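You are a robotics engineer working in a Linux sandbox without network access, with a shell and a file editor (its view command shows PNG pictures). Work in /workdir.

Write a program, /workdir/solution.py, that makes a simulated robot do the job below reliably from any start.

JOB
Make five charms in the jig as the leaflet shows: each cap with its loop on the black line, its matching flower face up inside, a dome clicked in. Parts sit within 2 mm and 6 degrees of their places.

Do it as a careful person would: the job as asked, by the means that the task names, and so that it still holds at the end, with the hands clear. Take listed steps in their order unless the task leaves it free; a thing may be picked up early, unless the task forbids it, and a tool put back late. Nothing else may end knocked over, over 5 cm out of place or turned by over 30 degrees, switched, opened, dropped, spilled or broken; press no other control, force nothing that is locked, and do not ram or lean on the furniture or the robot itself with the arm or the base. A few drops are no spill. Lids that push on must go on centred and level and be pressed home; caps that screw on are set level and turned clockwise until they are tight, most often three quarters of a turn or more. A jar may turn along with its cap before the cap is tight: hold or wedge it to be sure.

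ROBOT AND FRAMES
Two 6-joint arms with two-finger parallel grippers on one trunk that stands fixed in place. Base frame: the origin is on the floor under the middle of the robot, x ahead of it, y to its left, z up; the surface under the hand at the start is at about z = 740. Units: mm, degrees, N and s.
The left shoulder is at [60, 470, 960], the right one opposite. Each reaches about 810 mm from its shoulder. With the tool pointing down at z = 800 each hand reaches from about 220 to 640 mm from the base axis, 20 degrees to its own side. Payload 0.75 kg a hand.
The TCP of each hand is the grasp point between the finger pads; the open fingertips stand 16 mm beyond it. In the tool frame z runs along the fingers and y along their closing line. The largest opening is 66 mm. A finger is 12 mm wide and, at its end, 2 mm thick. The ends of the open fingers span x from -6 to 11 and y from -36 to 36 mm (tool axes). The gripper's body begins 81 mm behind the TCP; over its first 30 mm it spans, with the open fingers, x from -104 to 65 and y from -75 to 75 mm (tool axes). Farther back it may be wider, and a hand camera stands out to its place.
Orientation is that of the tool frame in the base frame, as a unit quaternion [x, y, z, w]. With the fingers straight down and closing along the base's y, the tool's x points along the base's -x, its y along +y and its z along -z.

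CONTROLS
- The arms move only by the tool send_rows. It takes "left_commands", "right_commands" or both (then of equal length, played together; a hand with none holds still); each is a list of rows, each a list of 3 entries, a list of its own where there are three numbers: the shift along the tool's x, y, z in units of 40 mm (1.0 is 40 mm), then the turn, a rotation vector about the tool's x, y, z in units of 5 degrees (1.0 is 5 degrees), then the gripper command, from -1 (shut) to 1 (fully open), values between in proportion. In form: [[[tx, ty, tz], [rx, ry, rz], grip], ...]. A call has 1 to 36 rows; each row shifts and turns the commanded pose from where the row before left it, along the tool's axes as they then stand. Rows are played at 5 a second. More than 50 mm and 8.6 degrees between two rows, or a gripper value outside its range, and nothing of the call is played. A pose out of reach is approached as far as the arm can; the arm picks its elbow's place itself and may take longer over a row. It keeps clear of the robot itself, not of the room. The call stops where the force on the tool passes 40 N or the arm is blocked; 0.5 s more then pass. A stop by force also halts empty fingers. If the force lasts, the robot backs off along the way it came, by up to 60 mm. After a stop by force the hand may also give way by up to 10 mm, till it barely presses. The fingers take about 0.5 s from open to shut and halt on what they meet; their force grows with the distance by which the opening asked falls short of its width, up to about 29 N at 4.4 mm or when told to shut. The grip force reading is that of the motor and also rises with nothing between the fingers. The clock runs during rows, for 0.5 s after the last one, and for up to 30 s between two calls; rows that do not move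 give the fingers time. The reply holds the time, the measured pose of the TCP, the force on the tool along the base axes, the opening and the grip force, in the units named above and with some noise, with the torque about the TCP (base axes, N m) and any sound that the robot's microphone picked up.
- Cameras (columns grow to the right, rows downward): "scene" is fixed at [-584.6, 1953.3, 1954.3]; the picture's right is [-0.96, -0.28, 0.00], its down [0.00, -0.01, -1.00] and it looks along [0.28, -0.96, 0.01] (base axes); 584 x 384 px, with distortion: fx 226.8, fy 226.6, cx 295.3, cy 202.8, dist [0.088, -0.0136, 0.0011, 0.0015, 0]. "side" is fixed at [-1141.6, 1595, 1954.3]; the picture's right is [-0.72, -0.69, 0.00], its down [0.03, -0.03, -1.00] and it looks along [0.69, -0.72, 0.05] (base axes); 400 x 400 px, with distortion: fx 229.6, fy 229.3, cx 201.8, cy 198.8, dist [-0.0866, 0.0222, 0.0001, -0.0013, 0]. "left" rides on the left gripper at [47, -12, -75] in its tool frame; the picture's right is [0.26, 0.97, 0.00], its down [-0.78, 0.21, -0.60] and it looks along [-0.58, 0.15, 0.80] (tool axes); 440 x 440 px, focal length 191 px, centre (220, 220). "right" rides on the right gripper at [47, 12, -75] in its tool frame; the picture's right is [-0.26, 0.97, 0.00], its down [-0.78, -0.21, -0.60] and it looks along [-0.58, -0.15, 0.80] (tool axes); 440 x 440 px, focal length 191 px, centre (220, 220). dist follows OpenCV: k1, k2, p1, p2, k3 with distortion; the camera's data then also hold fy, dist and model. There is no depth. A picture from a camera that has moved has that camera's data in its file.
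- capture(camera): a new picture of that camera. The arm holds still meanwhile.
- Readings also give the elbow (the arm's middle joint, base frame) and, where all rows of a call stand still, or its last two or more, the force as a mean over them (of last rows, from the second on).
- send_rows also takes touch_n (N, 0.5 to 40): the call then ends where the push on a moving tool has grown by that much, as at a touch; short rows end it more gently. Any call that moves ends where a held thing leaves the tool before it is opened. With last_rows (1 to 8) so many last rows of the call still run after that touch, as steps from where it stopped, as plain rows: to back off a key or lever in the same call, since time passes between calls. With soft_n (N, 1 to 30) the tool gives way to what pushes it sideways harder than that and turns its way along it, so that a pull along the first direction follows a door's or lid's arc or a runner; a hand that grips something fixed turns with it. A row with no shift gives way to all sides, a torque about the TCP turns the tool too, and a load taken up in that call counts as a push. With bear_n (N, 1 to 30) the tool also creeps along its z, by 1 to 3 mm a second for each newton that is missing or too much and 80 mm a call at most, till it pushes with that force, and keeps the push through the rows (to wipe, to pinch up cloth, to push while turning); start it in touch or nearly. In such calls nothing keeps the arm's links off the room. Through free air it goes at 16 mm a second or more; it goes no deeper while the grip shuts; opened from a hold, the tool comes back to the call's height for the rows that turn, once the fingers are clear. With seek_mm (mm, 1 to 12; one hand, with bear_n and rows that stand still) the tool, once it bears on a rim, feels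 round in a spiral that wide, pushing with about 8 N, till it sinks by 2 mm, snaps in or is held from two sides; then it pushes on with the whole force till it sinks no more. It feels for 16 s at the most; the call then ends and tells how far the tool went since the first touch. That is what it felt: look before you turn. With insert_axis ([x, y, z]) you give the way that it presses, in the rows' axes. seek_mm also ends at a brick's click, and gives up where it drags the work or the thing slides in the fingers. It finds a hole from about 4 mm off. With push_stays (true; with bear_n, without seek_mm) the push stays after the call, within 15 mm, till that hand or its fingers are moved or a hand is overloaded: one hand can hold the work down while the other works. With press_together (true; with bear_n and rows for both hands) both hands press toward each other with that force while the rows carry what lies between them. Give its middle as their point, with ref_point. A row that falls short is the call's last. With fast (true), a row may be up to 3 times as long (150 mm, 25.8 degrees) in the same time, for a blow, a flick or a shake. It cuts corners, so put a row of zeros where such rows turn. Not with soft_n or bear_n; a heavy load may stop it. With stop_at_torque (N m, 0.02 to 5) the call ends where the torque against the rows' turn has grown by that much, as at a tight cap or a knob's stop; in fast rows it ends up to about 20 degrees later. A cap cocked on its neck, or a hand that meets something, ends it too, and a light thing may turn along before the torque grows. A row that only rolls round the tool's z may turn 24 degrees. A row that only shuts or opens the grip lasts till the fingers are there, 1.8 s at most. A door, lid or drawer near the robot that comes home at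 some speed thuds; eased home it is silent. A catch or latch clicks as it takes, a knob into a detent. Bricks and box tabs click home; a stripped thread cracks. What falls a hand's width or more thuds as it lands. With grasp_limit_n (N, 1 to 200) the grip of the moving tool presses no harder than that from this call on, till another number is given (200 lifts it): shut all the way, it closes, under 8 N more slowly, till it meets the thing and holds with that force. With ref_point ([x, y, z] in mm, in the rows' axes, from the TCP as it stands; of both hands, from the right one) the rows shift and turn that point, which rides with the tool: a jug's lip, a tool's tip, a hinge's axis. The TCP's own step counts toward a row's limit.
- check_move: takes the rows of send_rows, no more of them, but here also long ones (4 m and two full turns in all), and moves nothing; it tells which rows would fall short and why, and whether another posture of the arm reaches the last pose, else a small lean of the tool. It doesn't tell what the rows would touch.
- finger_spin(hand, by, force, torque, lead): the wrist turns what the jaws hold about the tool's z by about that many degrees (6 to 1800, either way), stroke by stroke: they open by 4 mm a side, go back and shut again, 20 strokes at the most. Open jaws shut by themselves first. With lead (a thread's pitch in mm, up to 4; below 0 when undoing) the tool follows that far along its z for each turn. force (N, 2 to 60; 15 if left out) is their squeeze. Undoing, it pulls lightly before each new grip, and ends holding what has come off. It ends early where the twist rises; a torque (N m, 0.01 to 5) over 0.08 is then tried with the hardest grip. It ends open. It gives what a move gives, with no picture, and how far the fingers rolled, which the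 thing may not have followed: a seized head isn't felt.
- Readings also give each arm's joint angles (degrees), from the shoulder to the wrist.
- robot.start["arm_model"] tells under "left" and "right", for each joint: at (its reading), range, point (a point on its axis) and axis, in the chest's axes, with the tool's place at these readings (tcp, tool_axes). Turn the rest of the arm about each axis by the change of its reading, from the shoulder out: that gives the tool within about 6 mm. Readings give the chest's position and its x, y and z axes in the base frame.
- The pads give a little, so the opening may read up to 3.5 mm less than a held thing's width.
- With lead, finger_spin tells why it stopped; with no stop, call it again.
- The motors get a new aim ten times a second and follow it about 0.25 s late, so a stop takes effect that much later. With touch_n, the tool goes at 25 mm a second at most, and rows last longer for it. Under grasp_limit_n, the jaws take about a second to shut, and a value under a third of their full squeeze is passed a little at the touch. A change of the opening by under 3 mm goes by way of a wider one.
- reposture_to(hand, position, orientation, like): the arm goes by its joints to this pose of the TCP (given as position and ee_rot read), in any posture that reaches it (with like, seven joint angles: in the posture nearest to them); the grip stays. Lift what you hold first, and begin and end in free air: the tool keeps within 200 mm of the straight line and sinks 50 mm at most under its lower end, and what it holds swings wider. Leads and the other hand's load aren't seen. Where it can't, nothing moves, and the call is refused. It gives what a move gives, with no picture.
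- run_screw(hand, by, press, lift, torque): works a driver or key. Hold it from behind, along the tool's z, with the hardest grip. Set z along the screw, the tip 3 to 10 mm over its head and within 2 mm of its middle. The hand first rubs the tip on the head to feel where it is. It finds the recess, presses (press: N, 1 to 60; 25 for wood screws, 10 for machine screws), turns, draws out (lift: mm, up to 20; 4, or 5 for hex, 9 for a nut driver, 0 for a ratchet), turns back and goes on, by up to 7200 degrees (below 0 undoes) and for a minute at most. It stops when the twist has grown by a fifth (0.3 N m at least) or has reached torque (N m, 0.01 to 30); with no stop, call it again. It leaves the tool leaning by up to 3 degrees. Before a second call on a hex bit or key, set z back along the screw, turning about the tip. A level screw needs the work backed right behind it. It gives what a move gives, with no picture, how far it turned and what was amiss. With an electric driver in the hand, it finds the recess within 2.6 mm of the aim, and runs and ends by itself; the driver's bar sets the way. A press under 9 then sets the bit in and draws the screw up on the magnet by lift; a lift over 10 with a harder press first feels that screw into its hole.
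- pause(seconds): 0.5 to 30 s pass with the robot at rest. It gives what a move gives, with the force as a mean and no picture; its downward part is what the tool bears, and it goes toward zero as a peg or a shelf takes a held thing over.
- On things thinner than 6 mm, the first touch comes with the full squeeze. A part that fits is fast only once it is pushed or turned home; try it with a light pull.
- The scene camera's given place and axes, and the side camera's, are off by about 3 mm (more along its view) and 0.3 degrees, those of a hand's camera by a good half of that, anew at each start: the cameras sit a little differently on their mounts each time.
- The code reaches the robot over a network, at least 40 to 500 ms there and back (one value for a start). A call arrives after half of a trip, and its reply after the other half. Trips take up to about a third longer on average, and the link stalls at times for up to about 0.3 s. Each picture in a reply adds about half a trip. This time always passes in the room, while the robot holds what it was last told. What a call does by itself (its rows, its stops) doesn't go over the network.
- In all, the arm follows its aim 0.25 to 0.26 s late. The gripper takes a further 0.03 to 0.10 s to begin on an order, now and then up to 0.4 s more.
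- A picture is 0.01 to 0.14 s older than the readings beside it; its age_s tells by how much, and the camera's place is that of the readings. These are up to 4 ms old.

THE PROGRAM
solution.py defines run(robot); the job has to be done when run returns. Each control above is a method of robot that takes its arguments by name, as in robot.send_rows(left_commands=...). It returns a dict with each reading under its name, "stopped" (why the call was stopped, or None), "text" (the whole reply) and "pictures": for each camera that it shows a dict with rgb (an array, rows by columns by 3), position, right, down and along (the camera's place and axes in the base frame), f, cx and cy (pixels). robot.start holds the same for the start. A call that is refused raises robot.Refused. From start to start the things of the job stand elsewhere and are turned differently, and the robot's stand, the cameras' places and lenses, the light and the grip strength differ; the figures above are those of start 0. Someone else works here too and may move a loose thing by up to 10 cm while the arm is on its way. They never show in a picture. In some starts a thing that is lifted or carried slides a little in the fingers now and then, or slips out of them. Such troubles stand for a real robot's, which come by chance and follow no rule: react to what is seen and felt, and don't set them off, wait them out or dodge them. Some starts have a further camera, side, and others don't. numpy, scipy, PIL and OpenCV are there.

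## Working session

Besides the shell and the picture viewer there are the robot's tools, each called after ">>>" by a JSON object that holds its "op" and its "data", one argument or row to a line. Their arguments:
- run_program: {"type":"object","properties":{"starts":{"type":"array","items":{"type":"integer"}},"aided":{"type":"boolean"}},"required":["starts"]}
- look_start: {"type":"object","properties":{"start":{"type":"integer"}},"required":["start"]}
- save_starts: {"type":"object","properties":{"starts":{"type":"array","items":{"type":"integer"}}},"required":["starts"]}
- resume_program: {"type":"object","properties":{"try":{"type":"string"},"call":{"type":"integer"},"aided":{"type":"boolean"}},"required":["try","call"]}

Start 0 reads:
time: 0.0
left_position: [330.5, 126.0, 1032.3]
left_ee_rot: [0.0, 1.0, 0.009, -0.006]
left_ft_force: [0.6, -1.1, -0.4]
left_ft_torque: [0.01, 0.0, 0.01]
left_width: 66.0
left_grasp_force: 0.1
left_joint angles: [51.8, 16.5, 0.0, 73.4, 0.0, 91.5, 51.7]
left_elbow: [148.0, 358.1, 1231.1]
right_position: [394.5, -207.1, 994.7]
right_ee_rot: [-0.003, 1.0, -0.006, -0.008]
right_ft_force: [0.2, 0.5, 0.2]
right_ft_torque: [0.02, -0.03, -0.01]
right_width: 66.0
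right_grasp_force: 0.1
right_joint angles: [38.1, 14.4, 0.0, 83.6, 0.0, 83.2, 37.8]
right_elbow: [164.0, -388.0, 1236.1]
chest position: [0.1, 0.0, 960.2]
chest axes: [[1.0, 0.0004, 0.0], [-0.0004, 1.0, 0.0], [0.0, 0.0, 1.0]]
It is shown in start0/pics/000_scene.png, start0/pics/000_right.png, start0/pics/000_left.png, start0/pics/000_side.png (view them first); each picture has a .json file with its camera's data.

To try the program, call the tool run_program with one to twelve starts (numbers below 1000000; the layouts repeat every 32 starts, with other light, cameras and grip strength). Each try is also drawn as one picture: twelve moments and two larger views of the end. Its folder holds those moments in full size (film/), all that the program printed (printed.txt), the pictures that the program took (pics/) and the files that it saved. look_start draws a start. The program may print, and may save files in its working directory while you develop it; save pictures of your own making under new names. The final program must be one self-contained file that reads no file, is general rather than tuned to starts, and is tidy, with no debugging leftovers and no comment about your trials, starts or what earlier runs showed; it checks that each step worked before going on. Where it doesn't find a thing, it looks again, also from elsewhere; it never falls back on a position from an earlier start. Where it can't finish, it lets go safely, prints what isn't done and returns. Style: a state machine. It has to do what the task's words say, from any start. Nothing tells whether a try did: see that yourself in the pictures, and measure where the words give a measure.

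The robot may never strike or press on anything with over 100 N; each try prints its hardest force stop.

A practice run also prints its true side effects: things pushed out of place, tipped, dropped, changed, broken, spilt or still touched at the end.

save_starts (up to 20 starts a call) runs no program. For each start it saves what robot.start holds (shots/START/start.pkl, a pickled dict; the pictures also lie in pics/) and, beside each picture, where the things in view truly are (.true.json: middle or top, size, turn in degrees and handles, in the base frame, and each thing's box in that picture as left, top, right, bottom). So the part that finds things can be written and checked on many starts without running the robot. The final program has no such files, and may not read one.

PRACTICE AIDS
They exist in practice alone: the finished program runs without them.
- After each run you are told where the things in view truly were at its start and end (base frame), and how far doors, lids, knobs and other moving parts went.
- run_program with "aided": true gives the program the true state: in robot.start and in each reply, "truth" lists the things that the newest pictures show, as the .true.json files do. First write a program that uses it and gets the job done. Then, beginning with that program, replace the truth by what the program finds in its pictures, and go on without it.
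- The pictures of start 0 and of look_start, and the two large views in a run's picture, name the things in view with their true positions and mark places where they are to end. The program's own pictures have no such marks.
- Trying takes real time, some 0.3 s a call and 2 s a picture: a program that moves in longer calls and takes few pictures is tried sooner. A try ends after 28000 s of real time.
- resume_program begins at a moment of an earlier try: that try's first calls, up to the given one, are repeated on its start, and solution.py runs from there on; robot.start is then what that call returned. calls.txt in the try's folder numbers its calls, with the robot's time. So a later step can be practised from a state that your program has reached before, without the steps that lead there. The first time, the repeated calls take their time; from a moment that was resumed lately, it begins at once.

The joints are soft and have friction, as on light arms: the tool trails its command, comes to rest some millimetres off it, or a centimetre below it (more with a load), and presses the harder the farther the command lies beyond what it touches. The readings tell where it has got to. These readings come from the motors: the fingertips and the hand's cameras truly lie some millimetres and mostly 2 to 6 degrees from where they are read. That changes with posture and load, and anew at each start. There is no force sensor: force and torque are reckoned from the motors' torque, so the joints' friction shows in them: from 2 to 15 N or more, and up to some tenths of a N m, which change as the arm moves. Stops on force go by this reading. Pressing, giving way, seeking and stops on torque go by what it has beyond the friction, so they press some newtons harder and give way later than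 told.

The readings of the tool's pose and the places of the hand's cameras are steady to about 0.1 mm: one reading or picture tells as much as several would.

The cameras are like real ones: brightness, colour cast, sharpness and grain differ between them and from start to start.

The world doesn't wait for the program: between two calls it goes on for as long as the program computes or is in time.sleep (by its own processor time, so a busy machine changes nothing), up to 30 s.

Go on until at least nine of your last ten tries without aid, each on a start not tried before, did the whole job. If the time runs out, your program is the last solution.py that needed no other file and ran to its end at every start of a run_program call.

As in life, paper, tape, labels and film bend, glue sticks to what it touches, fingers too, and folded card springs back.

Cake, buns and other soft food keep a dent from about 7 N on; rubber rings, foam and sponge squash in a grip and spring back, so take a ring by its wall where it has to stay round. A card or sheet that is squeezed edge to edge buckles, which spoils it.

```bash
cd /workdir; ls -laR . | head -60; for f in start0/pics/*.json; do echo $f; cat $f; echo; done; nproc; free -g; python3 -V
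```

```text
.:
total 16
drwxr-xr-x  4 agent agent 4096 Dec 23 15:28 .
drwxr-xr-x 22 root  root  4096 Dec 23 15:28 ..
drwxr-xr-x  2 agent agent 4096 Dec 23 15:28 pics
drwxr-xr-x  3 agent agent 4096 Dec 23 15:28 start0

./pics:
total 8
drwxr-xr-x 2 agent agent 4096 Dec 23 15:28 .
drwxr-xr-x 4 agent agent 4096 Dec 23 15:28 ..

./start0:
total 12
drwxr-xr-x 3 agent agent 4096 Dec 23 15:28 .
drwxr-xr-x 4 agent agent 4096 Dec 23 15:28 ..
drwxr-xr-x 2 agent agent 4096 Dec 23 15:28 pics

./start0/pics:
total 1012
drwxr-xr-x 2 agent agent   4096 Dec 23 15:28 .
drwxr-xr-x 3 agent agent   4096 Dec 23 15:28 ..
-rw-r--r-- 1 agent agent    195 Jan  1  1970 000_left.json
-rw-r--r-- 1 agent agent 242445 Jan  1  1970 000_left.png
-rw-r--r-- 1 agent agent    197 Jan  1  1970 000_right.json
-rw-r--r-- 1 agent agent 292079 Jan  1  1970 000_right.png
-rw-r--r-- 1 agent agent    275 Jan  1  1970 000_scene.json
-rw-r--r-- 1 agent agent 270909 Jan  1  1970 000_scene.png
-rw-r--r-- 1 agent agent    276 Jan  1  1970 000_side.json
-rw-r--r-- 1 agent agent 196232 Jan  1  1970 000_side.png
start0/pics/000_left.json
{"position": [284.7, 112.1, 1108.1], "right": [-0.2562, 0.9664, 0.0209], "down": [0.7842, 0.1952, 0.589], "along": [0.5651, 0.1673, -0.8078], "f": 191.0, "cx": 220.0, "cy": 220.0, "age_s": 0.064}
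start0/pics/000_right.json
{"position": [348.9, -194.0, 1071.2], "right": [0.2492, 0.9683, -0.015], "down": [0.7869, -0.1935, 0.586], "along": [0.5646, -0.1578, -0.8102], "f": 191.0, "cx": 220.0, "cy": 220.0, "age_s": 0.069}
start0/pics/000_scene.json
{"position": [-584.6, 1953.3, 1954.3], "right": [-0.9614, -0.2753, 0.0], "down": [0.0028, -0.0098, -0.9999], "along": [0.2753, -0.9613, 0.0102], "f": 226.8, "cx": 295.3, "cy": 202.8, "fy": 226.6, "dist": [0.088, -0.0136, 0.0011, 0.0015, 0], "model": "radial", "age_s": 0.091}
start0/pics/000_side.json
{"position": [-1141.6, 1595.0, 1954.3], "right": [-0.7231, -0.6908, 0.0], "down": [0.0324, -0.0339, -0.9989], "along": [0.69, -0.7223, 0.0469], "f": 229.6, "cx": 201.8, "cy": 198.8, "fy": 229.3, "dist": [-0.0866, 0.0222, 0.0001, -0.0013, 0], "model": "radial", "age_s": 0.072}
2
               total        used        free      shared  buff/cache   available
Mem:               3           0           3           0           0           3
Swap:              0           0           0
Python 3.13.15
```

View /workdir/start0/pics/000_scene.png

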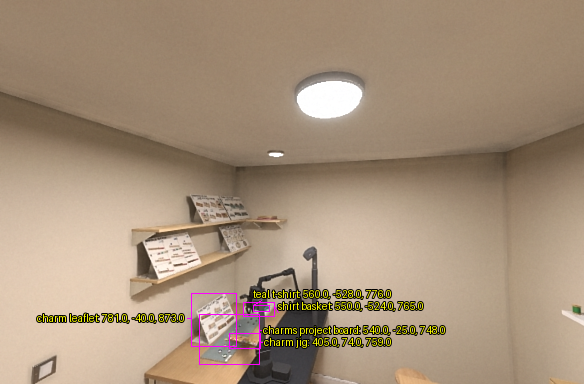

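View /workdir/start0/pics/000_right.png

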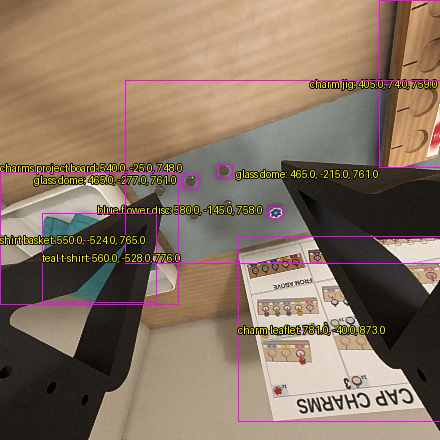

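View /workdir/start0/pics/000_left.png

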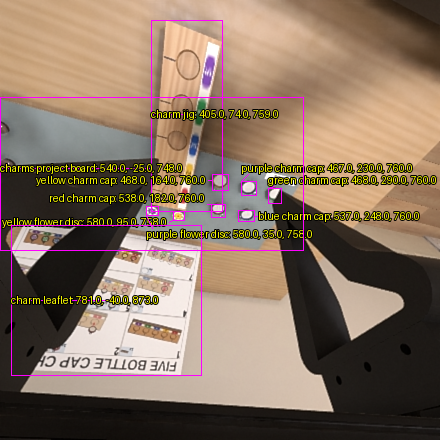

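View /workdir/start0/pics/000_side.png

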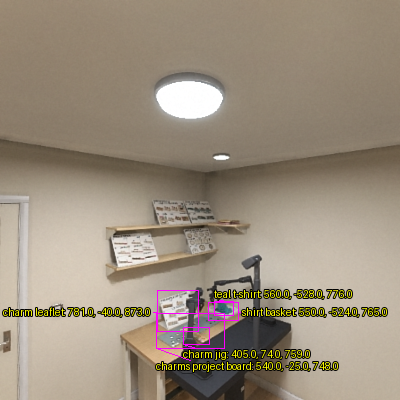

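>>> {"op": "save_starts", "data": {
  "starts": [0,1,2,3,4,5,6,7,8,9,10,11,12,13,14,15]
}}

```text
shots/0: start.pkl, pics/000_scene.true.json, pics/000_right.true.json, pics/000_left.true.json, pics/000_side.true.json
shots/1: start.pkl, pics/000_scene.true.json, pics/000_right.true.json, pics/000_left.true.json, pics/000_side.true.json
shots/2: start.pkl, pics/000_scene.true.json, pics/000_right.true.json, pics/000_left.true.json, pics/000_side.true.json
shots/3: start.pkl, pics/000_scene.true.json, pics/000_right.true.json, pics/000_left.true.json, pics/000_side.true.json
shots/4: start.pkl, pics/000_scene.true.json, pics/000_right.true.json, pics/000_left.true.json, pics/000_side.true.json
shots/5: start.pkl, pics/000_scene.true.json, pics/000_right.true.json, pics/000_left.true.json, pics/000_side.true.json
shots/6: start.pkl, pics/000_scene.true.json, pics/000_right.true.json, pics/000_left.true.json, pics/000_side.true.json
shots/7: start.pkl, pics/000_scene.true.json, pics/000_right.true.json, pics/000_left.true.json, pics/000_side.true.json
shots/8: start.pkl, pics/000_scene.true.json, pics/000_right.true.json, pics/000_left.true.json, pics/000_side.true.json
shots/9: start.pkl, pics/000_scene.true.json, pics/000_right.true.json, pics/000_left.true.json, pics/000_side.true.json
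shots/10: start.pkl, pics/000_scene.true.json, pics/000_right.true.json, pics/000_left.true.json, pics/000_side.true.json
shots/11: start.pkl, pics/000_scene.true.json, pics/000_right.true.json, pics/000_left.true.json, pics/000_side.true.json
shots/12: start.pkl, pics/000_scene.true.json, pics/000_right.true.json, pics/000_left.true.json, pics/000_side.true.json
shots/13: start.pkl, pics/000_scene.true.json, pics/000_right.true.json, pics/000_left.true.json, pics/000_side.true.json
shots/14: start.pkl, pics/000_scene.true.json, pics/000_right.true.json, pics/000_left.true.json, pics/000_side.true.json
shots/15: start.pkl, pics/000_scene.true.json, pics/000_right.true.json, pics/000_left.true.json, pics/000_side.true.json
```

>>> {"op": "save_starts", "data": {
  "starts": [16,17,18,19,20,21,22,23,24,25,26,27,28,29,30,31]
}}

```text
shots/16: start.pkl, pics/000_scene.true.json, pics/000_right.true.json, pics/000_left.true.json, pics/000_side.true.json
shots/17: start.pkl, pics/000_scene.true.json, pics/000_right.true.json, pics/000_left.true.json, pics/000_side.true.json
shots/18: start.pkl, pics/000_scene.true.json, pics/000_right.true.json, pics/000_left.true.json, pics/000_side.true.json
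shots/19: start.pkl, pics/000_scene.true.json, pics/000_right.true.json, pics/000_left.true.json, pics/000_side.true.json
shots/20: start.pkl, pics/000_scene.true.json, pics/000_right.true.json, pics/000_left.true.json, pics/000_side.true.json
shots/21: start.pkl, pics/000_scene.true.json, pics/000_right.true.json, pics/000_left.true.json, pics/000_side.true.json
shots/22: start.pkl, pics/000_scene.true.json, pics/000_right.true.json, pics/000_left.true.json, pics/000_side.true.json
shots/23: start.pkl, pics/000_scene.true.json, pics/000_right.true.json, pics/000_left.true.json, pics/000_side.true.json
shots/24: start.pkl, pics/000_scene.true.json, pics/000_right.true.json, pics/000_left.true.json, pics/000_side.true.json
shots/25: start.pkl, pics/000_scene.true.json, pics/000_right.true.json, pics/000_left.true.json, pics/000_side.true.json
shots/26: start.pkl, pics/000_scene.true.json, pics/000_right.true.json, pics/000_left.true.json, pics/000_side.true.json
shots/27: start.pkl, pics/000_scene.true.json, pics/000_right.true.json, pics/000_left.true.json, pics/000_side.true.json
shots/28: start.pkl, pics/000_scene.true.json, pics/000_right.true.json, pics/000_left.true.json, pics/000_side.true.json
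shots/29: start.pkl, pics/000_scene.true.json, pics/000_right.true.json, pics/000_left.true.json, pics/000_side.true.json
shots/30: start.pkl, pics/000_scene.true.json, pics/000_right.true.json, pics/000_left.true.json, pics/000_side.true.json
shots/31: start.pkl, pics/000_scene.true.json, pics/000_right.true.json, pics/000_left.true.json, pics/000_side.true.json
```

```bash
cd /workdir; ls shots/0 shots/0/pics; cat shots/0/pics/000_left.true.json; echo; cat shots/0/pics/000_right.true.json; echo;  cat shots/0/pics/000_scene.true.json; python3 -c "
import pickle
d=pickle.load(open('shots/0/start.pkl','rb'))
for k,v in d.items():
    if k=='pictures':
        for c,p in v.items(): print(c,{a:(b if a!='rgb' else b.shape) for a,b in p.items()})
    else: print(k,v)
"; pip list 2>/dev/null
```

```text
shots/0:
pics
start.pkl

shots/0/pics:
000_left.json
000_left.png
000_left.true.json
000_right.json
000_right.png
000_right.true.json
000_scene.json
000_scene.png
000_scene.true.json
000_side.json
000_side.png
000_side.true.json
{"time_s": 0.0, "things": [{"name": "charm jig", "centre": [405.0, 74.0, 759.0], "size": [280.0, 72.0, 22.0], "yaw": 180.0, "tilt": 3, "foot_top_z": [740.0, 778.0], "box": [151, 20, 222, 211]}, {"name": "red charm cap", "centre": [538.0, 182.0, 760.0], "size": [32.0, 39.0, 6.0], "yaw": -55.0, "tilt": 0, "foot_top_z": [757.0, 763.0], "box": [211, 204, 225, 217]}, {"name": "yellow charm cap", "centre": [468.0, 164.0, 760.0], "size": [32.0, 39.0, 6.0], "yaw": -110.0, "tilt": 0, "foot_top_z": [757.0, 763.0], "box": [212, 174, 228, 190]}, {"name": "yellow flower disc", "centre": [580.0, 95.0, 758.0], "size": [25.0, 25.0, 2.0], "yaw": 160.0, "tilt": 0, "foot_top_z": [757.0, 759.0], "box": [173, 211, 184, 220]}, {"name": "blue charm cap", "centre": [537.0, 248.0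, 760.0], "size": [32.0, 39.0, 6.0], "yaw": -140.0, "tilt": 0, "foot_top_z": [757.0, 763.0], "box": [238, 210, 254, 221]}, {"name": "blue flower disc", "centre": [580.0, -145.0, 758.0], "size": [25.0, 25.0, 2.0], "yaw": -130.0, "tilt": 0, "foot_top_z": [757.0, 759.0]}, {"name": "green charm cap", "centre": [468.0, 290.0, 760.0], "size": [32.0, 39.0, 6.0], "yaw": -75.0, "tilt": 0, "foot_top_z": [757.0, 763.0], "box": [268, 188, 281, 203]}, {"name": "purple charm cap", "centre": [467.0, 230.0, 760.0], "size": [32.0, 39.0, 6.0], "yaw": -30.0, "tilt": 0, "foot_top_z": [757.0, 763.0], "box": [241, 181, 256, 195]}, {"name": "purple flower disc", "centre": [580.0, 35.0, 758.0], "size": [25.0, 25.0, 2.0], "yaw": 10.0, "tilt": 0, "foot_top_z": [757.0, 759.0], "box": [146, 206, 158, 215]}, {"name": "glass dome", "centre": [465.0, -215.0, 761.0], "size": [25.0, 25.0, 8.0], "yaw": 90.0, "tilt": 0, "foot_top_z": [757.0, 765.0]}, {"name": "glass dome", "centre": [465.0, -277.0, 761.0], "size": [25.0, 25.0, 8.0], "yaw": 90.0, "tilt": 0, "foot_top_z": [757.0, 765.0]}, {"name": "charms project board", "centre": [540.0, -25.0, 748.0], "size": [720.0, 240.0, 17.0], "yaw": -90.0, "tilt": 0, "foot_top_z": [740.0, 757.0], "box": [0, 97, 303, 250]}, {"name": "teal t-shirt", "centre": [560.0, -528.0, 776.0], "corners": [[442.0, -575.0, 752.0], [525.0, -627.0, 746.0], [659.0, -457.0, 748.0], [610.0, -426.0, 748.0]], "top_z": 855.0, "own_corners": [[555.0, -449.0, 745.0], [563.0, -521.0, 745.0], [461.0, -577.0, 745.0], [636.0, -473.0, 745.0]], "lies_open": 0.2, "neck": [536.0, -612.0, 749.0]}, {"name": "shirt basket", "centre": [550.0, -524.0, 765.0], "size": [300.0, 230.0, 50.0], "yaw": -180.0, "tilt": 0, "foot_top_z": [740.0, 790.0]}, {"name": "charm leaflet", "centre": [781.0, -40.0, 873.0], "size":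 [420.0, 193.0, 265.0], "yaw": -91.0, "tilt": 0, "foot_top_z": [740.0, 1005.0], "box": [11, 225, 201, 375]}]}
{"time_s": 0.0, "things": [{"name": "charm jig", "centre": [405.0, 74.0, 759.0], "size": [280.0, 72.0, 22.0], "yaw": 180.0, "tilt": 3, "foot_top_z": [740.0, 778.0], "box": [379, 0, 440, 167]}, {"name": "red charm cap", "centre": [538.0, 182.0, 760.0], "size": [32.0, 39.0, 6.0], "yaw": -55.0, "tilt": 0, "foot_top_z": [757.0, 763.0]}, {"name": "yellow charm cap", "centre": [468.0, 164.0, 760.0], "size": [32.0, 39.0, 6.0], "yaw": -110.0, "tilt": 0, "foot_top_z": [757.0, 763.0]}, {"name": "yellow flower disc", "centre": [580.0, 95.0, 758.0], "size": [25.0, 25.0, 2.0], "yaw": 160.0, "tilt": 0, "foot_top_z": [757.0, 759.0]}, {"name": "blue charm cap", "centre": [537.0, 248.0, 760.0], "size": [32.0, 39.0, 6.0], "yaw": -140.0, "tilt": 0, "foot_top_z": [757.0, 763.0]}, {"name": "blue flower disc", "centre": [580.0, -145.0, 758.0], "size": [25.0, 25.0, 2.0], "yaw": -130.0, "tilt": 0, "foot_top_z": [757.0, 759.0], "box": [269, 207, 282, 218]}, {"name": "green charm cap", "centre": [468.0, 290.0, 760.0], "size": [32.0, 39.0, 6.0], "yaw": -75.0, "tilt": 0, "foot_top_z": [757.0, 763.0]}, {"name": "purple charm cap", "centre": [467.0, 230.0, 760.0], "size": [32.0, 39.0, 6.0], "yaw": -30.0, "tilt": 0, "foot_top_z": [757.0, 763.0]}, {"name": "purple flower disc", "centre": [580.0, 35.0, 758.0], "size": [25.0, 25.0, 2.0], "yaw": 10.0, "tilt": 0, "foot_top_z": [757.0, 759.0]}, {"name": "glass dome", "centre": [465.0, -215.0, 761.0], "size": [25.0, 25.0, 8.0], "yaw": 90.0, "tilt": 0, "foot_top_z": [757.0, 765.0], "box": [217, 164, 232, 179]}, {"name": "glass dome", "centre": [465.0, -277.0, 761.0], "size": [25.0, 25.0, 8.0], "yaw": 90.0, "tilt": 0, "foot_top_z": [757.0, 765.0], "box":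 [183, 175, 198, 189]}, {"name": "charms project board", "centre": [540.0, -25.0, 748.0], "size": [720.0, 240.0, 17.0], "yaw": -90.0, "tilt": 0, "foot_top_z": [740.0, 757.0], "box": [125, 80, 440, 263]}, {"name": "teal t-shirt", "centre": [560.0, -528.0, 776.0], "corners": [[442.0, -575.0, 752.0], [525.0, -627.0, 746.0], [659.0, -457.0, 748.0], [610.0, -426.0, 748.0]], "top_z": 855.0, "own_corners": [[555.0, -449.0, 745.0], [563.0, -521.0, 745.0], [461.0, -577.0, 745.0], [636.0, -473.0, 745.0]], "lies_open": 0.2, "neck": [536.0, -612.0, 749.0], "box": [42, 213, 156, 302]}, {"name": "shirt basket", "centre": [550.0, -524.0, 765.0], "size": [300.0, 230.0, 50.0], "yaw": -180.0, "tilt": 0, "foot_top_z": [740.0, 790.0], "box": [0, 172, 178, 304]}, {"name": "charm leaflet", "centre": [781.0, -40.0, 873.0], "size": [420.0, 193.0, 265.0], "yaw": -91.0, "tilt": 0, "foot_top_z": [740.0, 1005.0], "box": [238, 236, 440, 421]}]}
{"time_s": 0.0, "things": [{"name": "charm jig", "centre": [405.0, 74.0, 759.0], "size": [280.0, 72.0, 22.0], "yaw": 180.0, "tilt": 3, "foot_top_z": [740.0, 778.0], "box": [229, 333, 260, 348]}, {"name": "red charm cap", "centre": [538.0, 182.0, 760.0], "size": [32.0, 39.0, 6.0], "yaw": -55.0, "tilt": 0, "foot_top_z": [757.0, 763.0]}, {"name": "yellow charm cap", "centre": [468.0, 164.0, 760.0], "size": [32.0, 39.0, 6.0], "yaw": -110.0, "tilt": 0, "foot_top_z": [757.0, 763.0]}, {"name": "yellow flower disc", "centre": [580.0, 95.0, 758.0], "size": [25.0, 25.0, 2.0], "yaw": 160.0, "tilt": 0, "foot_top_z": [757.0, 759.0]}, {"name": "blue charm cap", "centre": [537.0, 248.0, 760.0], "size": [32.0, 39.0, 6.0], "yaw": -140.0, "tilt": 0, "foot_top_z": [757.0, 763.0]}, {"name": "blue flower disc", "centre": [580.0, -145.0, 758.0], "size": [25.0, 25.0, 2.0], "yaw": -130.0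, "tilt": 0, "foot_top_z": [757.0, 759.0]}, {"name": "green charm cap", "centre": [468.0, 290.0, 760.0], "size": [32.0, 39.0, 6.0], "yaw": -75.0, "tilt": 0, "foot_top_z": [757.0, 763.0]}, {"name": "purple charm cap", "centre": [467.0, 230.0, 760.0], "size": [32.0, 39.0, 6.0], "yaw": -30.0, "tilt": 0, "foot_top_z": [757.0, 763.0]}, {"name": "purple flower disc", "centre": [580.0, 35.0, 758.0], "size": [25.0, 25.0, 2.0], "yaw": 10.0, "tilt": 0, "foot_top_z": [757.0, 759.0]}, {"name": "glass dome", "centre": [465.0, -215.0, 761.0], "size": [25.0, 25.0, 8.0], "yaw": 90.0, "tilt": 0, "foot_top_z": [757.0, 765.0]}, {"name": "glass dome", "centre": [465.0, -277.0, 761.0], "size": [25.0, 25.0, 8.0], "yaw": 90.0, "tilt": 0, "foot_top_z": [757.0, 765.0]}, {"name": "charms project board", "centre": [540.0, -25.0, 748.0], "size": [720.0, 240.0, 17.0], "yaw": -90.0, "tilt": 0, "foot_top_z": [740.0, 757.0], "box": [199, 314, 259, 364]}, {"name": "teal t-shirt", "centre": [560.0, -528.0, 776.0], "corners": [[442.0, -575.0, 752.0], [525.0, -627.0, 746.0], [659.0, -457.0, 748.0], [610.0, -426.0, 748.0]], "top_z": 855.0, "own_corners": [[555.0, -449.0, 745.0], [563.0, -521.0, 745.0], [461.0, -577.0, 745.0], [636.0, -473.0, 745.0]], "lies_open": 0.2, "neck": [536.0, -612.0, 749.0], "box": [253, 305, 269, 311]}, {"name": "shirt basket", "centre": [550.0, -524.0, 765.0], "size": [300.0, 230.0, 50.0], "yaw": -180.0, "tilt": 0, "foot_top_z": [740.0, 790.0], "box": [243, 302, 274, 316]}, {"name": "charm leaflet", "centre": [781.0, -40.0, 873.0], "size": [420.0, 193.0, 265.0], "yaw": -91.0, "tilt": 0, "foot_top_z": [740.0, 1005.0], "box": [191, 293, 236, 346]}]}stopped None
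text time: 0.0
left_position: [330.5, 126.0, 1032.3]
left_ee_rot: [0.0, 1.0, 0.009, -0.006]
left_ft_force: [0.6, -1.1, -0.4]
left_ft_torque: [0.01, 0.0, 0.01]
left_width: 66.0
left_grasp_force: 0.1
left_joint angles: [51.8, 16.5, 0.0, 73.4, 0.0, 91.5, 51.7]
left_elbow: [148.0, 358.1, 1231.1]
right_position: [394.5, -207.1, 994.7]
right_ee_rot: [-0.003, 1.0, -0.006, -0.008]
right_ft_force: [0.2, 0.5, 0.2]
right_ft_torque: [0.02, -0.03, -0.01]
right_width: 66.0
right_grasp_force: 0.1
right_joint angles: [38.1, 14.4, 0.0, 83.6, 0.0, 83.2, 37.8]
right_elbow: [164.0, -388.0, 1236.1]
chest position: [0.1, 0.0, 960.2]
chest axes: [[1.0, 0.0004, 0.0], [-0.0004, 1.0, 0.0], [0.0, 0.0, 1.0]]
time 0.0
left_position [330.5, 126.0, 1032.3]
left_ee_rot [0.0, 1.0, 0.009, -0.006]
left_ft_force [0.6, -1.1, -0.4]
left_ft_torque [0.01, 0.0, 0.01]
left_width 66.0
left_grasp_force 0.1
left_joint angles [51.8, 16.5, 0.0, 73.4, 0.0, 91.5, 51.7]
left_elbow [148.0, 358.1, 1231.1]
right_position [394.5, -207.1, 994.7]
right_ee_rot [-0.003, 1.0, -0.006, -0.008]
right_ft_force [0.2, 0.5, 0.2]
right_ft_torque [0.02, -0.03, -0.01]
right_width 66.0
right_grasp_force 0.1
right_joint angles [38.1, 14.4, 0.0, 83.6, 0.0, 83.2, 37.8]
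right_elbow [164.0, -388.0, 1236.1]
chest position [0.1, 0.0, 960.2]
chest axes [[1.0, 0.0004, 0.0], [-0.0004, 1.0, 0.0], [0.0, 0.0, 1.0]]
scene {'position': array([-584.6, 1953.3, 1954.3]), 'right': array([-0.9614, -0.2753,  0.    ]), 'down': array([ 0.0028, -0.0098, -0.9999]), 'along': array([ 0.2753, -0.9613,  0.0102]), 'f': 226.8, 'cx': 295.3, 'cy': 202.8, 'fy': 226.6, 'dist': array([ 0.088 , -0.0136,  0.0011,  0.0015,  0.    ]), 'model': 'radial', 'age_s': 0.091, 'rgb': (384, 584, 3)}
right {'position': array([ 348.9, -194. , 1071.2]), 'right': array([ 0.2492,  0.9683, -0.015 ]), 'down': array([ 0.7869, -0.1935,  0.586 ]), 'along': array([ 0.5646, -0.1578, -0.8102]), 'f': 191.0, 'cx': 220.0, 'cy': 220.0, 'age_s': 0.069, 'rgb': (440, 440, 3)}
left {'position': array([ 284.7,  112.1, 1108.1]), 'right': array([-0.2562,  0.9664,  0.0209]), 'down': array([0.7842, 0.1952, 0.589 ]), 'along': array([ 0.5651,  0.1673, -0.8078]), 'f': 191.0, 'cx': 220.0, 'cy': 220.0, 'age_s': 0.064, 'rgb': (440, 440, 3)}
side {'position': array([-1141.6,  1595. ,  1954.3]), 'right': array([-0.7231, -0.6908,  0.    ]), 'down': array([ 0.0324, -0.0339, -0.9989]), 'along': array([ 0.69  , -0.7223,  0.0469]), 'f': 229.6, 'cx': 201.8, 'cy': 198.8, 'fy': 229.3, 'dist': array([-0.0866,  0.0222,  0.0001, -0.0013,  0.    ]), 'model': 'radial', 'age_s': 0.072, 'rgb': (400, 400, 3)}
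arm_model {'left': {'at': [51.81, 16.46, 0.0, 73.35, 0.01, 91.45, 51.72], 'range': [[-175.0, 175.0], [-104.0, 70.0], [0.0, 0.0], [2.0, 178.0], [-175.0, 175.0], [-105.0, 126.0], [-175.0, 175.0]], 'point': [[60.0, 470.0, -48.0], [60.0, 470.0, 0.0], [60.0, 470.0, 0.0], [147.9, 358.3, 270.8], [271.5, 201.1, 271.5], [333.4, 122.5, 271.8], [331.9, 124.3, 167.1]], 'axis': [[0.0, 0.0, -1.0], [0.7859, 0.6183, 0.0], [0.0, 0.0, 0.0], [0.7859, 0.6183, 0.0], [-0.6183, 0.7859, -0.0033], [0.7859, 0.6183, -0.0002], [0.0138, -0.0173, 0.9998]], 'slides': [False, False, False, False, False, False, False], 'tcp': [330.7, 126.0, 72.1], 'tool_axes': [[-0.9999, 0.0007, 0.013], [0.0009, 0.9999, 0.0173], [-0.013, 0.0173, -0.9998]]}, 'right': {'at': [38.14, 14.38, 0.0, 83.56, 0.03, 83.2, 37.77], 'range': [[-175.0, 175.0], [-104.0, 70.0], [0.0, 0.0], [2.0, 178.0], [-175.0, 175.0], [-105.0, 126.0], [-175.0, 175.0]], 'point': [[60.0, -470.0, -48.1], [60.0, -470.0, 0.0], [60.0, -470.0, 0.0], [164.0, -388.4, 275.8], [319.8, -266.0, 248.2], [397.7, -204.9, 234.4], [396.0, -206.1, 129.7]], 'axis': [[0.0, 0.0, 1.0], [-0.6176, 0.7865, 0.0], [0.0, 0.0, 0.0], [-0.6176, 0.7865, 0.0], [0.779, 0.6117, -0.1381], [-0.6175, 0.7866, 0.0005], [-0.016, -0.0119, -0.9998]], 'slides': [False, False, False, False, False, False, False], 'tcp': [394.5, -207.2, 34.7], 'tool_axes': [[-0.9999, -0.0055, 0.0153], [-0.0056, 0.9999, -0.0118], [-0.0152, -0.0119, -0.9998]]}}
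```

```bash
cd /workdir; cat > dump.py <<'E'
import json,glob,sys,pickle
for s in range(32):
    T={}
    for f in sorted(glob.glob(f'shots/{s}/pics/*.true.json')):
        for t in json.load(open(f))['things']:
            T[(t['name'],tuple(t['centre']))]=t
    d=pickle.load(open(f'shots/{s}/start.pkl','rb'))
    print('==',s,list(d['pictures']),d['left_position'],d['right_position'])
    print('  '+'; '.join(f"{k[0].replace('charm ','').replace('flower ','')} {[int(x) for x in k[1]]} y{t.get('yaw')}"+(f" t{t.get('tilt')}" if t.get('tilt') else '') for k,t in sorted(T.items())))
E
python3 dump.py
```

```text
== 0 ['scene', 'right', 'left', 'side'] [330.5, 126.0, 1032.3] [394.5, -207.1, 994.7]
  blue cap [537, 248, 760] y-140.0; blue disc [580, -145, 758] y-130.0; jig [405, 74, 759] y180.0 t3; leaflet [781, -40, 873] y-91.0; charms project board [540, -25, 748] y-90.0; glass dome [465, -277, 761] y90.0; glass dome [465, -215, 761] y90.0; green cap [468, 290, 760] y-75.0; purple cap [467, 230, 760] y-30.0; purple disc [580, 35, 758] y10.0; red cap [538, 182, 760] y-55.0; shirt basket [550, -524, 765] y-180.0; teal t-shirt [560, -528, 776] yNone; yellow cap [468, 164, 760] y-110.0; yellow disc [580, 95, 758] y160.0
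== 1 ['scene', 'right', 'left', 'side'] [328.0, 132.7, 1033.7] [356.7, -215.6, 993.5]
  blue cap [537, 247, 760] y-140.0; blue disc [580, -145, 758] y-130.0; jig [483, -25, 760] y-90.0; charms project board [540, -25, 748] y-90.0; glass dome [465, -215, 761] y90.0; green cap [468, 290, 760] y-75.0; purple cap [467, 230, 760] y-30.0; purple disc [580, 35, 758] y10.0; red cap [538, 182, 760] y-55.0; shirt basket [550, -525, 765] y-180.0; teal t-shirt [559, -528, 776] yNone; yellow cap [468, 164, 760] y-110.0; yellow disc [580, 95, 758] y160.0
== 2 ['scene', 'right', 'left', 'side'] [280.3, 72.6, 1064.2] [319.4, -151.8, 1059.5]
  blue cap [537, 247, 760] y-140.0; blue disc [580, -145, 758] y-130.0; jig [386, -42, 757] y101.0 t6; charms project board [540, -25, 748] y-90.0; green cap [468, 290, 760] y-75.0; green disc [580, -25, 758] y-60.0; purple cap [467, 230, 760] y-30.0; purple disc [580, 35, 758] y10.0; red cap [538, 182, 760] y-55.0; red disc [580, -85, 758] y90.0; yellow cap [468, 164, 760] y-110.0; yellow disc [580, 95, 758] y160.0
== 3 ['scene', 'right', 'left', 'side'] [351.3, 19.4, 961.1] [329.4, -332.4, 1004.8]
  blue cap [537, 147, 760] y-140.0; blue disc [580, -245, 758] y-130.0; jig [404, -129, 759] y50.0 t4; charms project board [540, -125, 748] y-90.0; purple cap [467, 130, 760] y-30.0; purple disc [580, -65, 758] y10.0; red cap [538, 82, 760] y-55.0; shirt basket [550, -625, 765] y-180.0; teal t-shirt [559, -628, 776] yNone; yellow cap [468, 64, 760] y-110.0; yellow disc [580, -5, 758] y160.0
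== 4 ['scene', 'right', 'left', 'side'] [342.1, 86.9, 990.7] [375.9, -180.8, 1004.2]
  blue cap [537, 247, 760] y-140.0; blue disc [580, -145, 758] y-130.0; jig [397, -9, 759] y-157.0 t3; charms project board [540, -25, 748] y-90.0; glass dome [465, -215, 761] y90.0; green disc [580, -25, 758] y-60.0; purple cap [467, 230, 760] y-30.0; purple disc [580, 35, 758] y10.0; red cap [538, 182, 760] y-55.0; red disc [580, -85, 758] y90.0; yellow cap [468, 164, 760] y-110.0; yellow disc [580, 95, 758] y160.0
== 5 ['scene', 'right', 'left', 'side'] [347.9, 59.6, 1015.3] [328.6, -259.2, 1057.7]
  blue cap [587, 197, 760] y-140.0; blue disc [630, -195, 758] y-130.0; jig [424, -73, 758] y-41.0 t3; charms project board [590, -75, 748] y-90.0; green cap [518, 240, 760] y-75.0; green disc [630, -75, 758] y-60.0; purple cap [517, 180, 760] y-30.0; purple disc [630, -15, 758] y10.0; red cap [588, 132, 760] y-55.0; red disc [630, -135, 758] y90.0; yellow cap [518, 114, 760] y-110.0; yellow disc [630, 45, 758] y160.0
== 6 ['scene', 'right', 'left', 'side'] [277.2, 83.7, 1073.1] [344.8, -236.1, 1052.5]
  blue cap [537, 248, 760] y-140.0; blue disc [580, -145, 758] y-130.0; jig [399, 1, 759] y178.0 t3; charms project board [540, -25, 748] y-90.0; green cap [468, 290, 760] y-75.0; green disc [580, -25, 758] y-60.0; purple cap [467, 230, 760] y-30.0; purple disc [580, 35, 758] y10.0; red cap [538, 182, 760] y-55.0; yellow cap [468, 164, 760] y-110.0; yellow disc [580, 95, 758] y160.0
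== 7 ['scene', 'right', 'left', 'side'] [336.7, 105.4, 992.8] [362.2, -208.2, 1047.7]
  blue cap [587, 247, 760] y-140.0; blue disc [630, -145, 758] y-130.0; jig [446, 35, 759] y-175.0 t3; charms project board [590, -25, 748] y-90.0; green cap [518, 290, 760] y-75.0; green disc [630, -25, 758] y-60.0; purple cap [517, 230, 760] y-30.0; purple disc [630, 35, 758] y10.0; red cap [588, 182, 760] y-55.0; yellow cap [518, 164, 760] y-110.0; yellow disc [630, 95, 758] y160.0
== 8 ['scene', 'right', 'left', 'side'] [341.9, 89.4, 994.5] [346.4, -232.8, 987.4]
  blue cap [537, 247, 760] y-140.0; blue disc [580, -145, 758] y-130.0; jig [403, -10, 759] y41.0 t4; charms project board [540, -25, 748] y-90.0; purple cap [467, 230, 760] y-30.0; purple disc [580, 35, 758] y10.0; red cap [538, 182, 760] y-55.0; shirt basket [550, -525, 765] y-180.0; teal t-shirt [559, -528, 776] yNone; yellow cap [468, 164, 760] y-110.0; yellow disc [580, 95, 758] y160.0
== 9 ['scene', 'right', 'left', 'side'] [279.1, 77.4, 1046.7] [404.6, -261.0, 1015.6]
  blue cap [537, 197, 760] y-140.0; blue disc [580, -195, 758] y-130.0; jig [483, -75, 760] y-90.0; leaflet [793, -177, 873] y-92.0; charms project board [540, -75, 748] y-90.0; glass dome [465, -265, 761] y90.0; green cap [468, 240, 760] y-75.0; purple cap [467, 180, 760] y-30.0; purple disc [580, -15, 758] y10.0; red cap [538, 132, 760] y-55.0; shirt basket [550, -575, 765] y-180.0; teal t-shirt [559, -578, 776] yNone; yellow cap [468, 114, 760] y-110.0; yellow disc [580, 45, 758] y160.0
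== 10 ['scene', 'right', 'left', 'side'] [337.6, 104.9, 1011.3] [315.5, -159.4, 1032.5]
  blue cap [537, 247, 760] y-140.0; blue disc [580, -145, 758] y-130.0; jig [410, -20, 759] y-131.0 t4; charms project board [540, -25, 748] y-90.0; glass dome [465, -215, 761] y90.0; green disc [580, -25, 758] y-60.0; purple cap [467, 230, 760] y-30.0; purple disc [580, 35, 758] y10.0; red cap [538, 182, 760] y-55.0; red disc [580, -85, 758] y90.0; yellow cap [468, 164, 760] y-110.0; yellow disc [580, 95, 758] y160.0
== 11 ['scene', 'right', 'left', 'side'] [280.3, 71.8, 1078.4] [298.8, -189.7, 1085.9]
  blue cap [537, 197, 760] y-140.0; blue disc [580, -195, 758] y-130.0; jig [483, -75, 760] y-90.0; charms project board [540, -75, 748] y-90.0; glass dome [465, -265, 761] y90.0; green cap [468, 240, 760] y-75.0; green disc [580, -75, 758] y-60.0; purple cap [467, 180, 760] y-30.0; purple disc [580, -15, 758] y10.0; red cap [538, 132, 760] y-55.0; red disc [580, -135, 758] y90.0; yellow cap [468, 114, 760] y-110.0; yellow disc [580, 45, 758] y160.0
== 12 ['scene', 'right', 'left', 'side'] [335.9, 110.2, 1023.6] [372.6, -188.0, 1001.9]
  blue cap [587, 247, 760] y-140.0; blue disc [630, -145, 758] y-130.0; jig [415, -80, 757] y152.0 t3; charms project board [590, -25, 748] y-90.0; green cap [518, 290, 760] y-75.0; green disc [630, -25, 758] y-60.0; purple cap [517, 230, 760] y-30.0; purple disc [630, 35, 758] y10.0; red cap [588, 182, 760] y-55.0; red disc [630, -85, 758] y90.0; yellow cap [518, 164, 760] y-110.0; yellow disc [630, 95, 758] y160.0
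== 13 ['scene', 'right', 'left', 'side'] [343.2, 83.7, 1012.9] [356.7, -217.6, 1062.4]
  blue cap [537, 197, 760] y-140.0; blue disc [580, -195, 758] y-130.0; jig [436, -80, 760] y76.0; charms project board [540, -75, 748] y-90.0; green cap [468, 240, 760] y-75.0; purple cap [467, 180, 760] y-30.0; purple disc [580, -15, 758] y10.0; red cap [538, 132, 760] y-55.0; red disc [580, -135, 758] y90.0; yellow cap [468, 114, 760] y-110.0; yellow disc [580, 45, 758] y160.0
== 14 ['scene', 'right', 'left', 'side'] [345.7, 70.6, 962.3] [455.4, -373.4, 1006.7]
  blue cap [537, 197, 760] y-140.0; jig [386, -42, 758] y43.0 t3; charms project board [540, -75, 748] y-90.0; glass dome [465, -389, 761] y90.0; glass dome [465, -327, 761] y90.0; glass dome [465, -265, 761] y90.0; glass dome [535, -350, 761] y90.0; green disc [580, -75, 758] y-60.0; purple cap [467, 180, 760] y-30.0; purple disc [580, -15, 758] y10.0; red cap [538, 132, 760] y-55.0; red disc [580, -135, 758] y90.0; shirt basket [550, -575, 765] y-180.0; teal t-shirt [559, -578, 776] yNone; yellow cap [468, 114, 760] y-110.0; yellow disc [580, 45, 758] y160.0
== 15 ['scene', 'right', 'left', 'side'] [346.7, 68.1, 1019.5] [338.9, -244.5, 1003.3]
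  blue cap [587, 198, 760] y-140.0; blue disc [630, -195, 758] y-130.0; jig [422, -86, 758] y31.0 t3; charms project board [590, -75, 748] y-90.0; green cap [518, 240, 760] y-75.0; purple cap [517, 180, 760] y-30.0; purple disc [630, -15, 758] y10.0; red cap [588, 132, 760] y-55.0; red disc [630, -135, 758] y90.0; yellow cap [518, 114, 760] y-110.0; yellow disc [630, 45, 758] y160.0
== 16 ['scene', 'right', 'left', 'side'] [349.9, 44.8, 962.1] [430.6, -366.8, 998.3]
  blue cap [537, 197, 760] y-140.0; jig [371, -94, 756] y79.0 t5; charms project board [540, -75, 748] y-90.0; glass dome [465, -389, 761] y90.0; glass dome [465, -327, 761] y90.0; glass dome [465, -265, 761] y90.0; green disc [580, -75, 758] y-60.0; purple disc [580, -15, 758] y10.0; red cap [538, 132, 760] y-55.0; shirt basket [550, -575, 765] y-180.0; teal t-shirt [559, -578, 776] yNone; yellow cap [468, 114, 760] y-110.0; yellow disc [580, 45, 758] y160.0
== 17 ['scene', 'right', 'left', 'side'] [345.2, 74.2, 991.7] [318.1, -154.7, 1059.7]
  blue cap [537, 248, 760] y-140.0; blue disc [580, -145, 758] y-130.0; jig [399, -55, 759] y-131.0 t4; charms project board [540, -25, 748] y-90.0; glass dome [465, -215, 761] y90.0; green disc [580, -25, 758] y-60.0; purple cap [467, 230, 760] y-30.0; purple disc [580, 35, 758] y10.0; red cap [538, 182, 760] y-55.0; red disc [580, -85, 758] y90.0; yellow cap [468, 164, 760] y-110.0; yellow disc [580, 95, 758] y160.0
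== 18 ['scene', 'right', 'left', 'side'] [338.1, 103.3, 985.4] [418.5, -302.9, 1047.2]
  blue cap [587, 247, 760] y-140.0; jig [418, -179, 756] y-78.0 t5; charms project board [590, -25, 748] y-90.0; green disc [630, -25, 758] y-60.0; purple cap [517, 230, 760] y-30.0; purple disc [630, 35, 758] y10.0; red cap [588, 182, 760] y-55.0; shirt basket [600, -525, 765] y-180.0; teal t-shirt [609, -528, 776] yNone; yellow cap [518, 164, 760] y-110.0; yellow disc [630, 95, 758] y160.0
== 19 ['scene', 'right', 'left', 'side'] [388.6, 152.2, 963.3] [417.7, -251.4, 1021.1]
  blue cap [537, 247, 760] y-140.0; jig [422, -12, 760] y117.0; charms project board [540, -25, 748] y-90.0; glass dome [465, -277, 761] y90.0; glass dome [465, -215, 761] y90.0; green cap [468, 290, 760] y-75.0; purple cap [467, 230, 760] y-30.0; purple disc [580, 35, 758] y10.0; red cap [538, 182, 760] y-55.0; shirt basket [550, -525, 765] y-180.0; teal t-shirt [559, -528, 776] yNone; yellow cap [468, 164, 760] y-110.0; yellow disc [580, 95, 758] y160.0
== 20 ['scene', 'right', 'left', 'side'] [342.9, 85.6, 1028.7] [351.3, -226.9, 1035.5]
  blue cap [537, 248, 760] y-140.0; blue disc [580, -145, 758] y-130.0; jig [427, -45, 760] y91.0; charms project board [540, -25, 748] y-90.0; glass dome [465, -215, 761] y90.0; green disc [580, -25, 758] y-60.0; purple cap [467, 230, 760] y-30.0; purple disc [580, 35, 758] y10.0; red cap [538, 182, 760] y-55.0; teal t-shirt [560, -528, 776] yNone; yellow cap [468, 164, 760] y-110.0; yellow disc [580, 95, 758] y160.0
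== 21 ['scene', 'right', 'left', 'side'] [343.0, 83.7, 1018.6] [365.0, -202.6, 1007.3]
  blue cap [537, 247, 760] y-140.0; blue disc [580, -145, 758] y-130.0; jig [372, -16, 757] y-52.0 t3; charms project board [540, -25, 748] y-90.0; glass dome [465, -215, 761] y90.0; green disc [580, -25, 758] y-60.0; purple cap [467, 230, 760] y-30.0; purple disc [580, 35, 758] y10.0; red cap [538, 182, 760] y-55.0; red disc [580, -85, 758] y90.0; shirt basket [550, -525, 765] y-180.0; teal t-shirt [559, -528, 776] yNone; yellow cap [468, 164, 760] y-110.0; yellow disc [580, 95, 758] y160.0
== 22 ['scene', 'right', 'left', 'side'] [333.3, 116.9, 999.2] [349.2, -229.9, 1076.1]
  blue cap [537, 248, 760] y-140.0; blue disc [580, -145, 758] y-130.0; jig [377, -37, 757] y-71.0 t4; charms project board [540, -25, 748] y-90.0; green cap [468, 290, 760] y-75.0; purple cap [467, 230, 760] y-30.0; purple disc [580, 35, 758] y10.0; red cap [538, 182, 760] y-55.0; yellow cap [468, 164, 760] y-110.0; yellow disc [580, 95, 758] y160.0
== 23 ['scene', 'right', 'left', 'side'] [345.6, 70.3, 962.8] [365.6, -256.7, 1007.7]
  blue cap [537, 197, 760] y-140.0; blue disc [580, -195, 758] y-130.0; jig [410, -81, 759] y109.0 t6; charms project board [540, -75, 748] y-90.0; green cap [468, 240, 760] y-75.0; green disc [580, -75, 758] y-60.0; purple cap [467, 180, 760] y-30.0; purple disc [580, -15, 758] y10.0; red cap [538, 132, 760] y-55.0; red disc [580, -135, 758] y90.0; teal t-shirt [559, -578, 776] yNone; yellow cap [468, 114, 760] y-110.0; yellow disc [580, 45, 758] y160.0
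== 24 ['scene', 'right', 'left', 'side'] [366.8, 659.7, 954.0] [347.6, -232.4, 1009.0]
  blue disc [630, -195, 758] y-130.0; jig [441, -68, 758] y155.0 t3; charms project board [590, -75, 748] y-90.0; red disc [630, -135, 758] y90.0; yellow cap [518, 114, 760] y-110.0
== 25 ['scene', 'right', 'left', 'side'] [341.2, 92.8, 1042.0] [366.8, -279.4, 999.4]
  blue cap [537, 247, 760] y-140.0; blue disc [580, -145, 758] y-130.0; jig [370, -109, 756] y-100.0 t5; charms project board [540, -25, 748] y-90.0; glass dome [465, -339, 761] y90.0; glass dome [465, -215, 761] y90.0; green disc [580, -25, 758] y-60.0; purple cap [467, 230, 760] y-30.0; purple disc [580, 35, 758] y10.0; red cap [538, 182, 760] y-55.0; shirt basket [550, -525, 765] y-180.0; teal t-shirt [559, -528, 776] yNone; yellow cap [468, 164, 760] y-110.0; yellow disc [580, 95, 758] y160.0
== 26 ['scene', 'right', 'left', 'side'] [342.0, 86.5, 995.1] [347.7, -232.3, 1078.9]
  blue cap [587, 198, 760] y-140.0; blue disc [630, -195, 758] y-130.0; jig [450, -127, 759] y-13.0 t3; charms project board [590, -75, 748] y-90.0; green cap [518, 240, 760] y-75.0; purple cap [517, 180, 760] y-30.0; purple disc [630, -15, 758] y10.0; red cap [588, 132, 760] y-55.0; red disc [630, -135, 758] y90.0; yellow cap [518, 114, 760] y-110.0; yellow disc [630, 45, 758] y160.0
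== 27 ['scene', 'right', 'left', 'side'] [373.2, 652.6, 1036.6] [449.4, -362.9, 1014.1]
  jig [418, -115, 756] y-98.0 t8; charms project board [590, -75, 748] y-90.0; glass dome [515, -389, 761] y90.0; glass dome [515, -327, 761] y90.0; glass dome [515, -265, 761] y90.0; shirt basket [600, -575, 765] y-180.0; teal t-shirt [609, -578, 776] yNone
== 28 ['scene', 'right', 'left', 'side'] [328.4, 129.8, 985.8] [360.8, -209.5, 1013.9]
  blue cap [537, 247, 760] y-140.0; blue disc [580, -145, 758] y-130.0; jig [409, -14, 759] y125.0 t4; charms project board [540, -25, 748] y-90.0; green cap [468, 290, 760] y-75.0; purple cap [467, 230, 760] y-30.0; purple disc [580, 35, 758] y10.0; red cap [538, 182, 760] y-55.0; teal t-shirt [559, -528, 776] yNone; yellow cap [468, 164, 760] y-110.0; yellow disc [580, 95, 758] y160.0
== 29 ['scene', 'right', 'left', 'side'] [341.5, 89.8, 1008.4] [439.8, -245.4, 983.7]
  blue cap [537, 247, 760] y-140.0; blue disc [580, -145, 758] y-130.0; jig [483, -25, 760] y-90.0; charms project board [540, -25, 748] y-90.0; glass dome [465, -277, 761] y90.0; glass dome [465, -215, 761] y90.0; glass dome [535, -230, 761] y90.0; green disc [580, -25, 758] y-60.0; purple disc [580, 35, 758] y10.0; red cap [538, 182, 760] y-55.0; shirt basket [550, -525, 765] y-180.0; teal t-shirt [559, -528, 776] yNone; yellow cap [468, 164, 760] y-110.0; yellow disc [580, 95, 758] y160.0
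== 30 ['scene', 'right', 'left', 'side'] [343.2, 80.4, 962.6] [345.3, -235.2, 1091.1]
  blue cap [537, 248, 760] y-140.0; blue disc [580, -145, 758] y-130.0; jig [473, -16, 760] y103.0; charms project board [540, -25, 748] y-90.0; glass dome [465, -215, 761] y90.0; green disc [580, -25, 758] y-60.0; purple disc [580, 35, 758] y10.0; red cap [538, 182, 760] y-55.0; yellow cap [468, 164, 760] y-110.0; yellow disc [580, 95, 758] y160.0
== 31 ['scene', 'right', 'left', 'side'] [343.7, 79.1, 992.5] [413.9, -248.3, 1013.6]
  blue cap [587, 197, 760] y-140.0; blue disc [630, -195, 758] y-130.0; jig [429, -91, 757] y66.0 t4; charms project board [590, -75, 748] y-90.0; green cap [518, 240, 760] y-75.0; green disc [630, -75, 758] y-60.0; purple cap [517, 180, 760] y-30.0; purple disc [630, -15, 758] y10.0; red cap [588, 132, 760] y-55.0; red disc [630, -135, 758] y90.0; teal t-shirt [609, -578, 776] yNone; yellow cap [518, 114, 760] y-110.0; yellow disc [630, 45, 758] y160.0
```

>>> {"op": "look_start", "data": {
  "start": 1
}}

```text
time: 0.0
left_position: [328.0, 132.7, 1033.7]
left_ee_rot: [0.002, 1.0, 0.009, -0.007]
left_ft_force: [0.2, 0.0, 0.2]
left_ft_torque: [-0.01, 0.03, -0.01]
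left_width: 66.0
left_grasp_force: 0.0
left_joint angles: [51.5, 15.0, 0.0, 75.2, 0.0, 91.1, 51.2]
left_elbow: [143.8, 364.0, 1234.0]
right_position: [356.7, -215.6, 993.5]
right_ee_rot: [-0.002, 1.0, -0.006, -0.009]
right_ft_force: [0.9, -0.1, 0.2]
right_ft_torque: [0.01, 0.0, 0.01]
right_width: 66.0
right_grasp_force: 0.1
right_joint angles: [40.5, 7.9, 0.0, 92.8, 0.1, 80.6, 40.2]
right_elbow: [135.9, -405.1, 1249.0]
chest position: [0.1, 0.0, 959.9]
chest axes: [[1.0, 0.0, 0.0], [0.0, 1.0, 0.0], [0.0, 0.0, 1.0]]
pictures: runs/003_start1/pics/000_scene.png, runs/003_start1/pics/000_right.png, runs/003_start1/pics/000_left.png, runs/003_start1/pics/000_side.png
```

```bash
cd /workdir; cat > mont.py <<'E'
import sys,cv2,numpy as np
def mont(files,out,cols=3,scale=1.0):
    ims=[cv2.imread(f) for f in files]
    ims=[cv2.resize(i,None,fx=scale,fy=scale,interpolation=cv2.INTER_CUBIC) for i in ims]
    h=max(i.shape[0] for i in ims);w=max(i.shape[1] for i in ims)
    rows=(len(ims)+cols-1)//cols
    M=np.zeros((rows*h,cols*w,3),np.uint8)
    for k,i in enumerate(ims):
        r,c=divmod(k,cols);M[r*h:r*h+i.shape[0],c*w:c*w+i.shape[1]]=i
        cv2.putText(M,files[k][-28:],(c*w+3,r*h+12),0,0.4,(0,255,255),1)
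    cv2.imwrite(out,M)
if __name__=='__main__':
    mont(sys.argv[4:],sys.argv[1],int(sys.argv[2]),float(sys.argv[3]))
E
mkdir -p v; python3 mont.py v/a.png 3 1.3 shots/{1,2,4}/pics/000_left.png shots/{1,2,4}/pics/000_right.png
```

```text
(no output)
```

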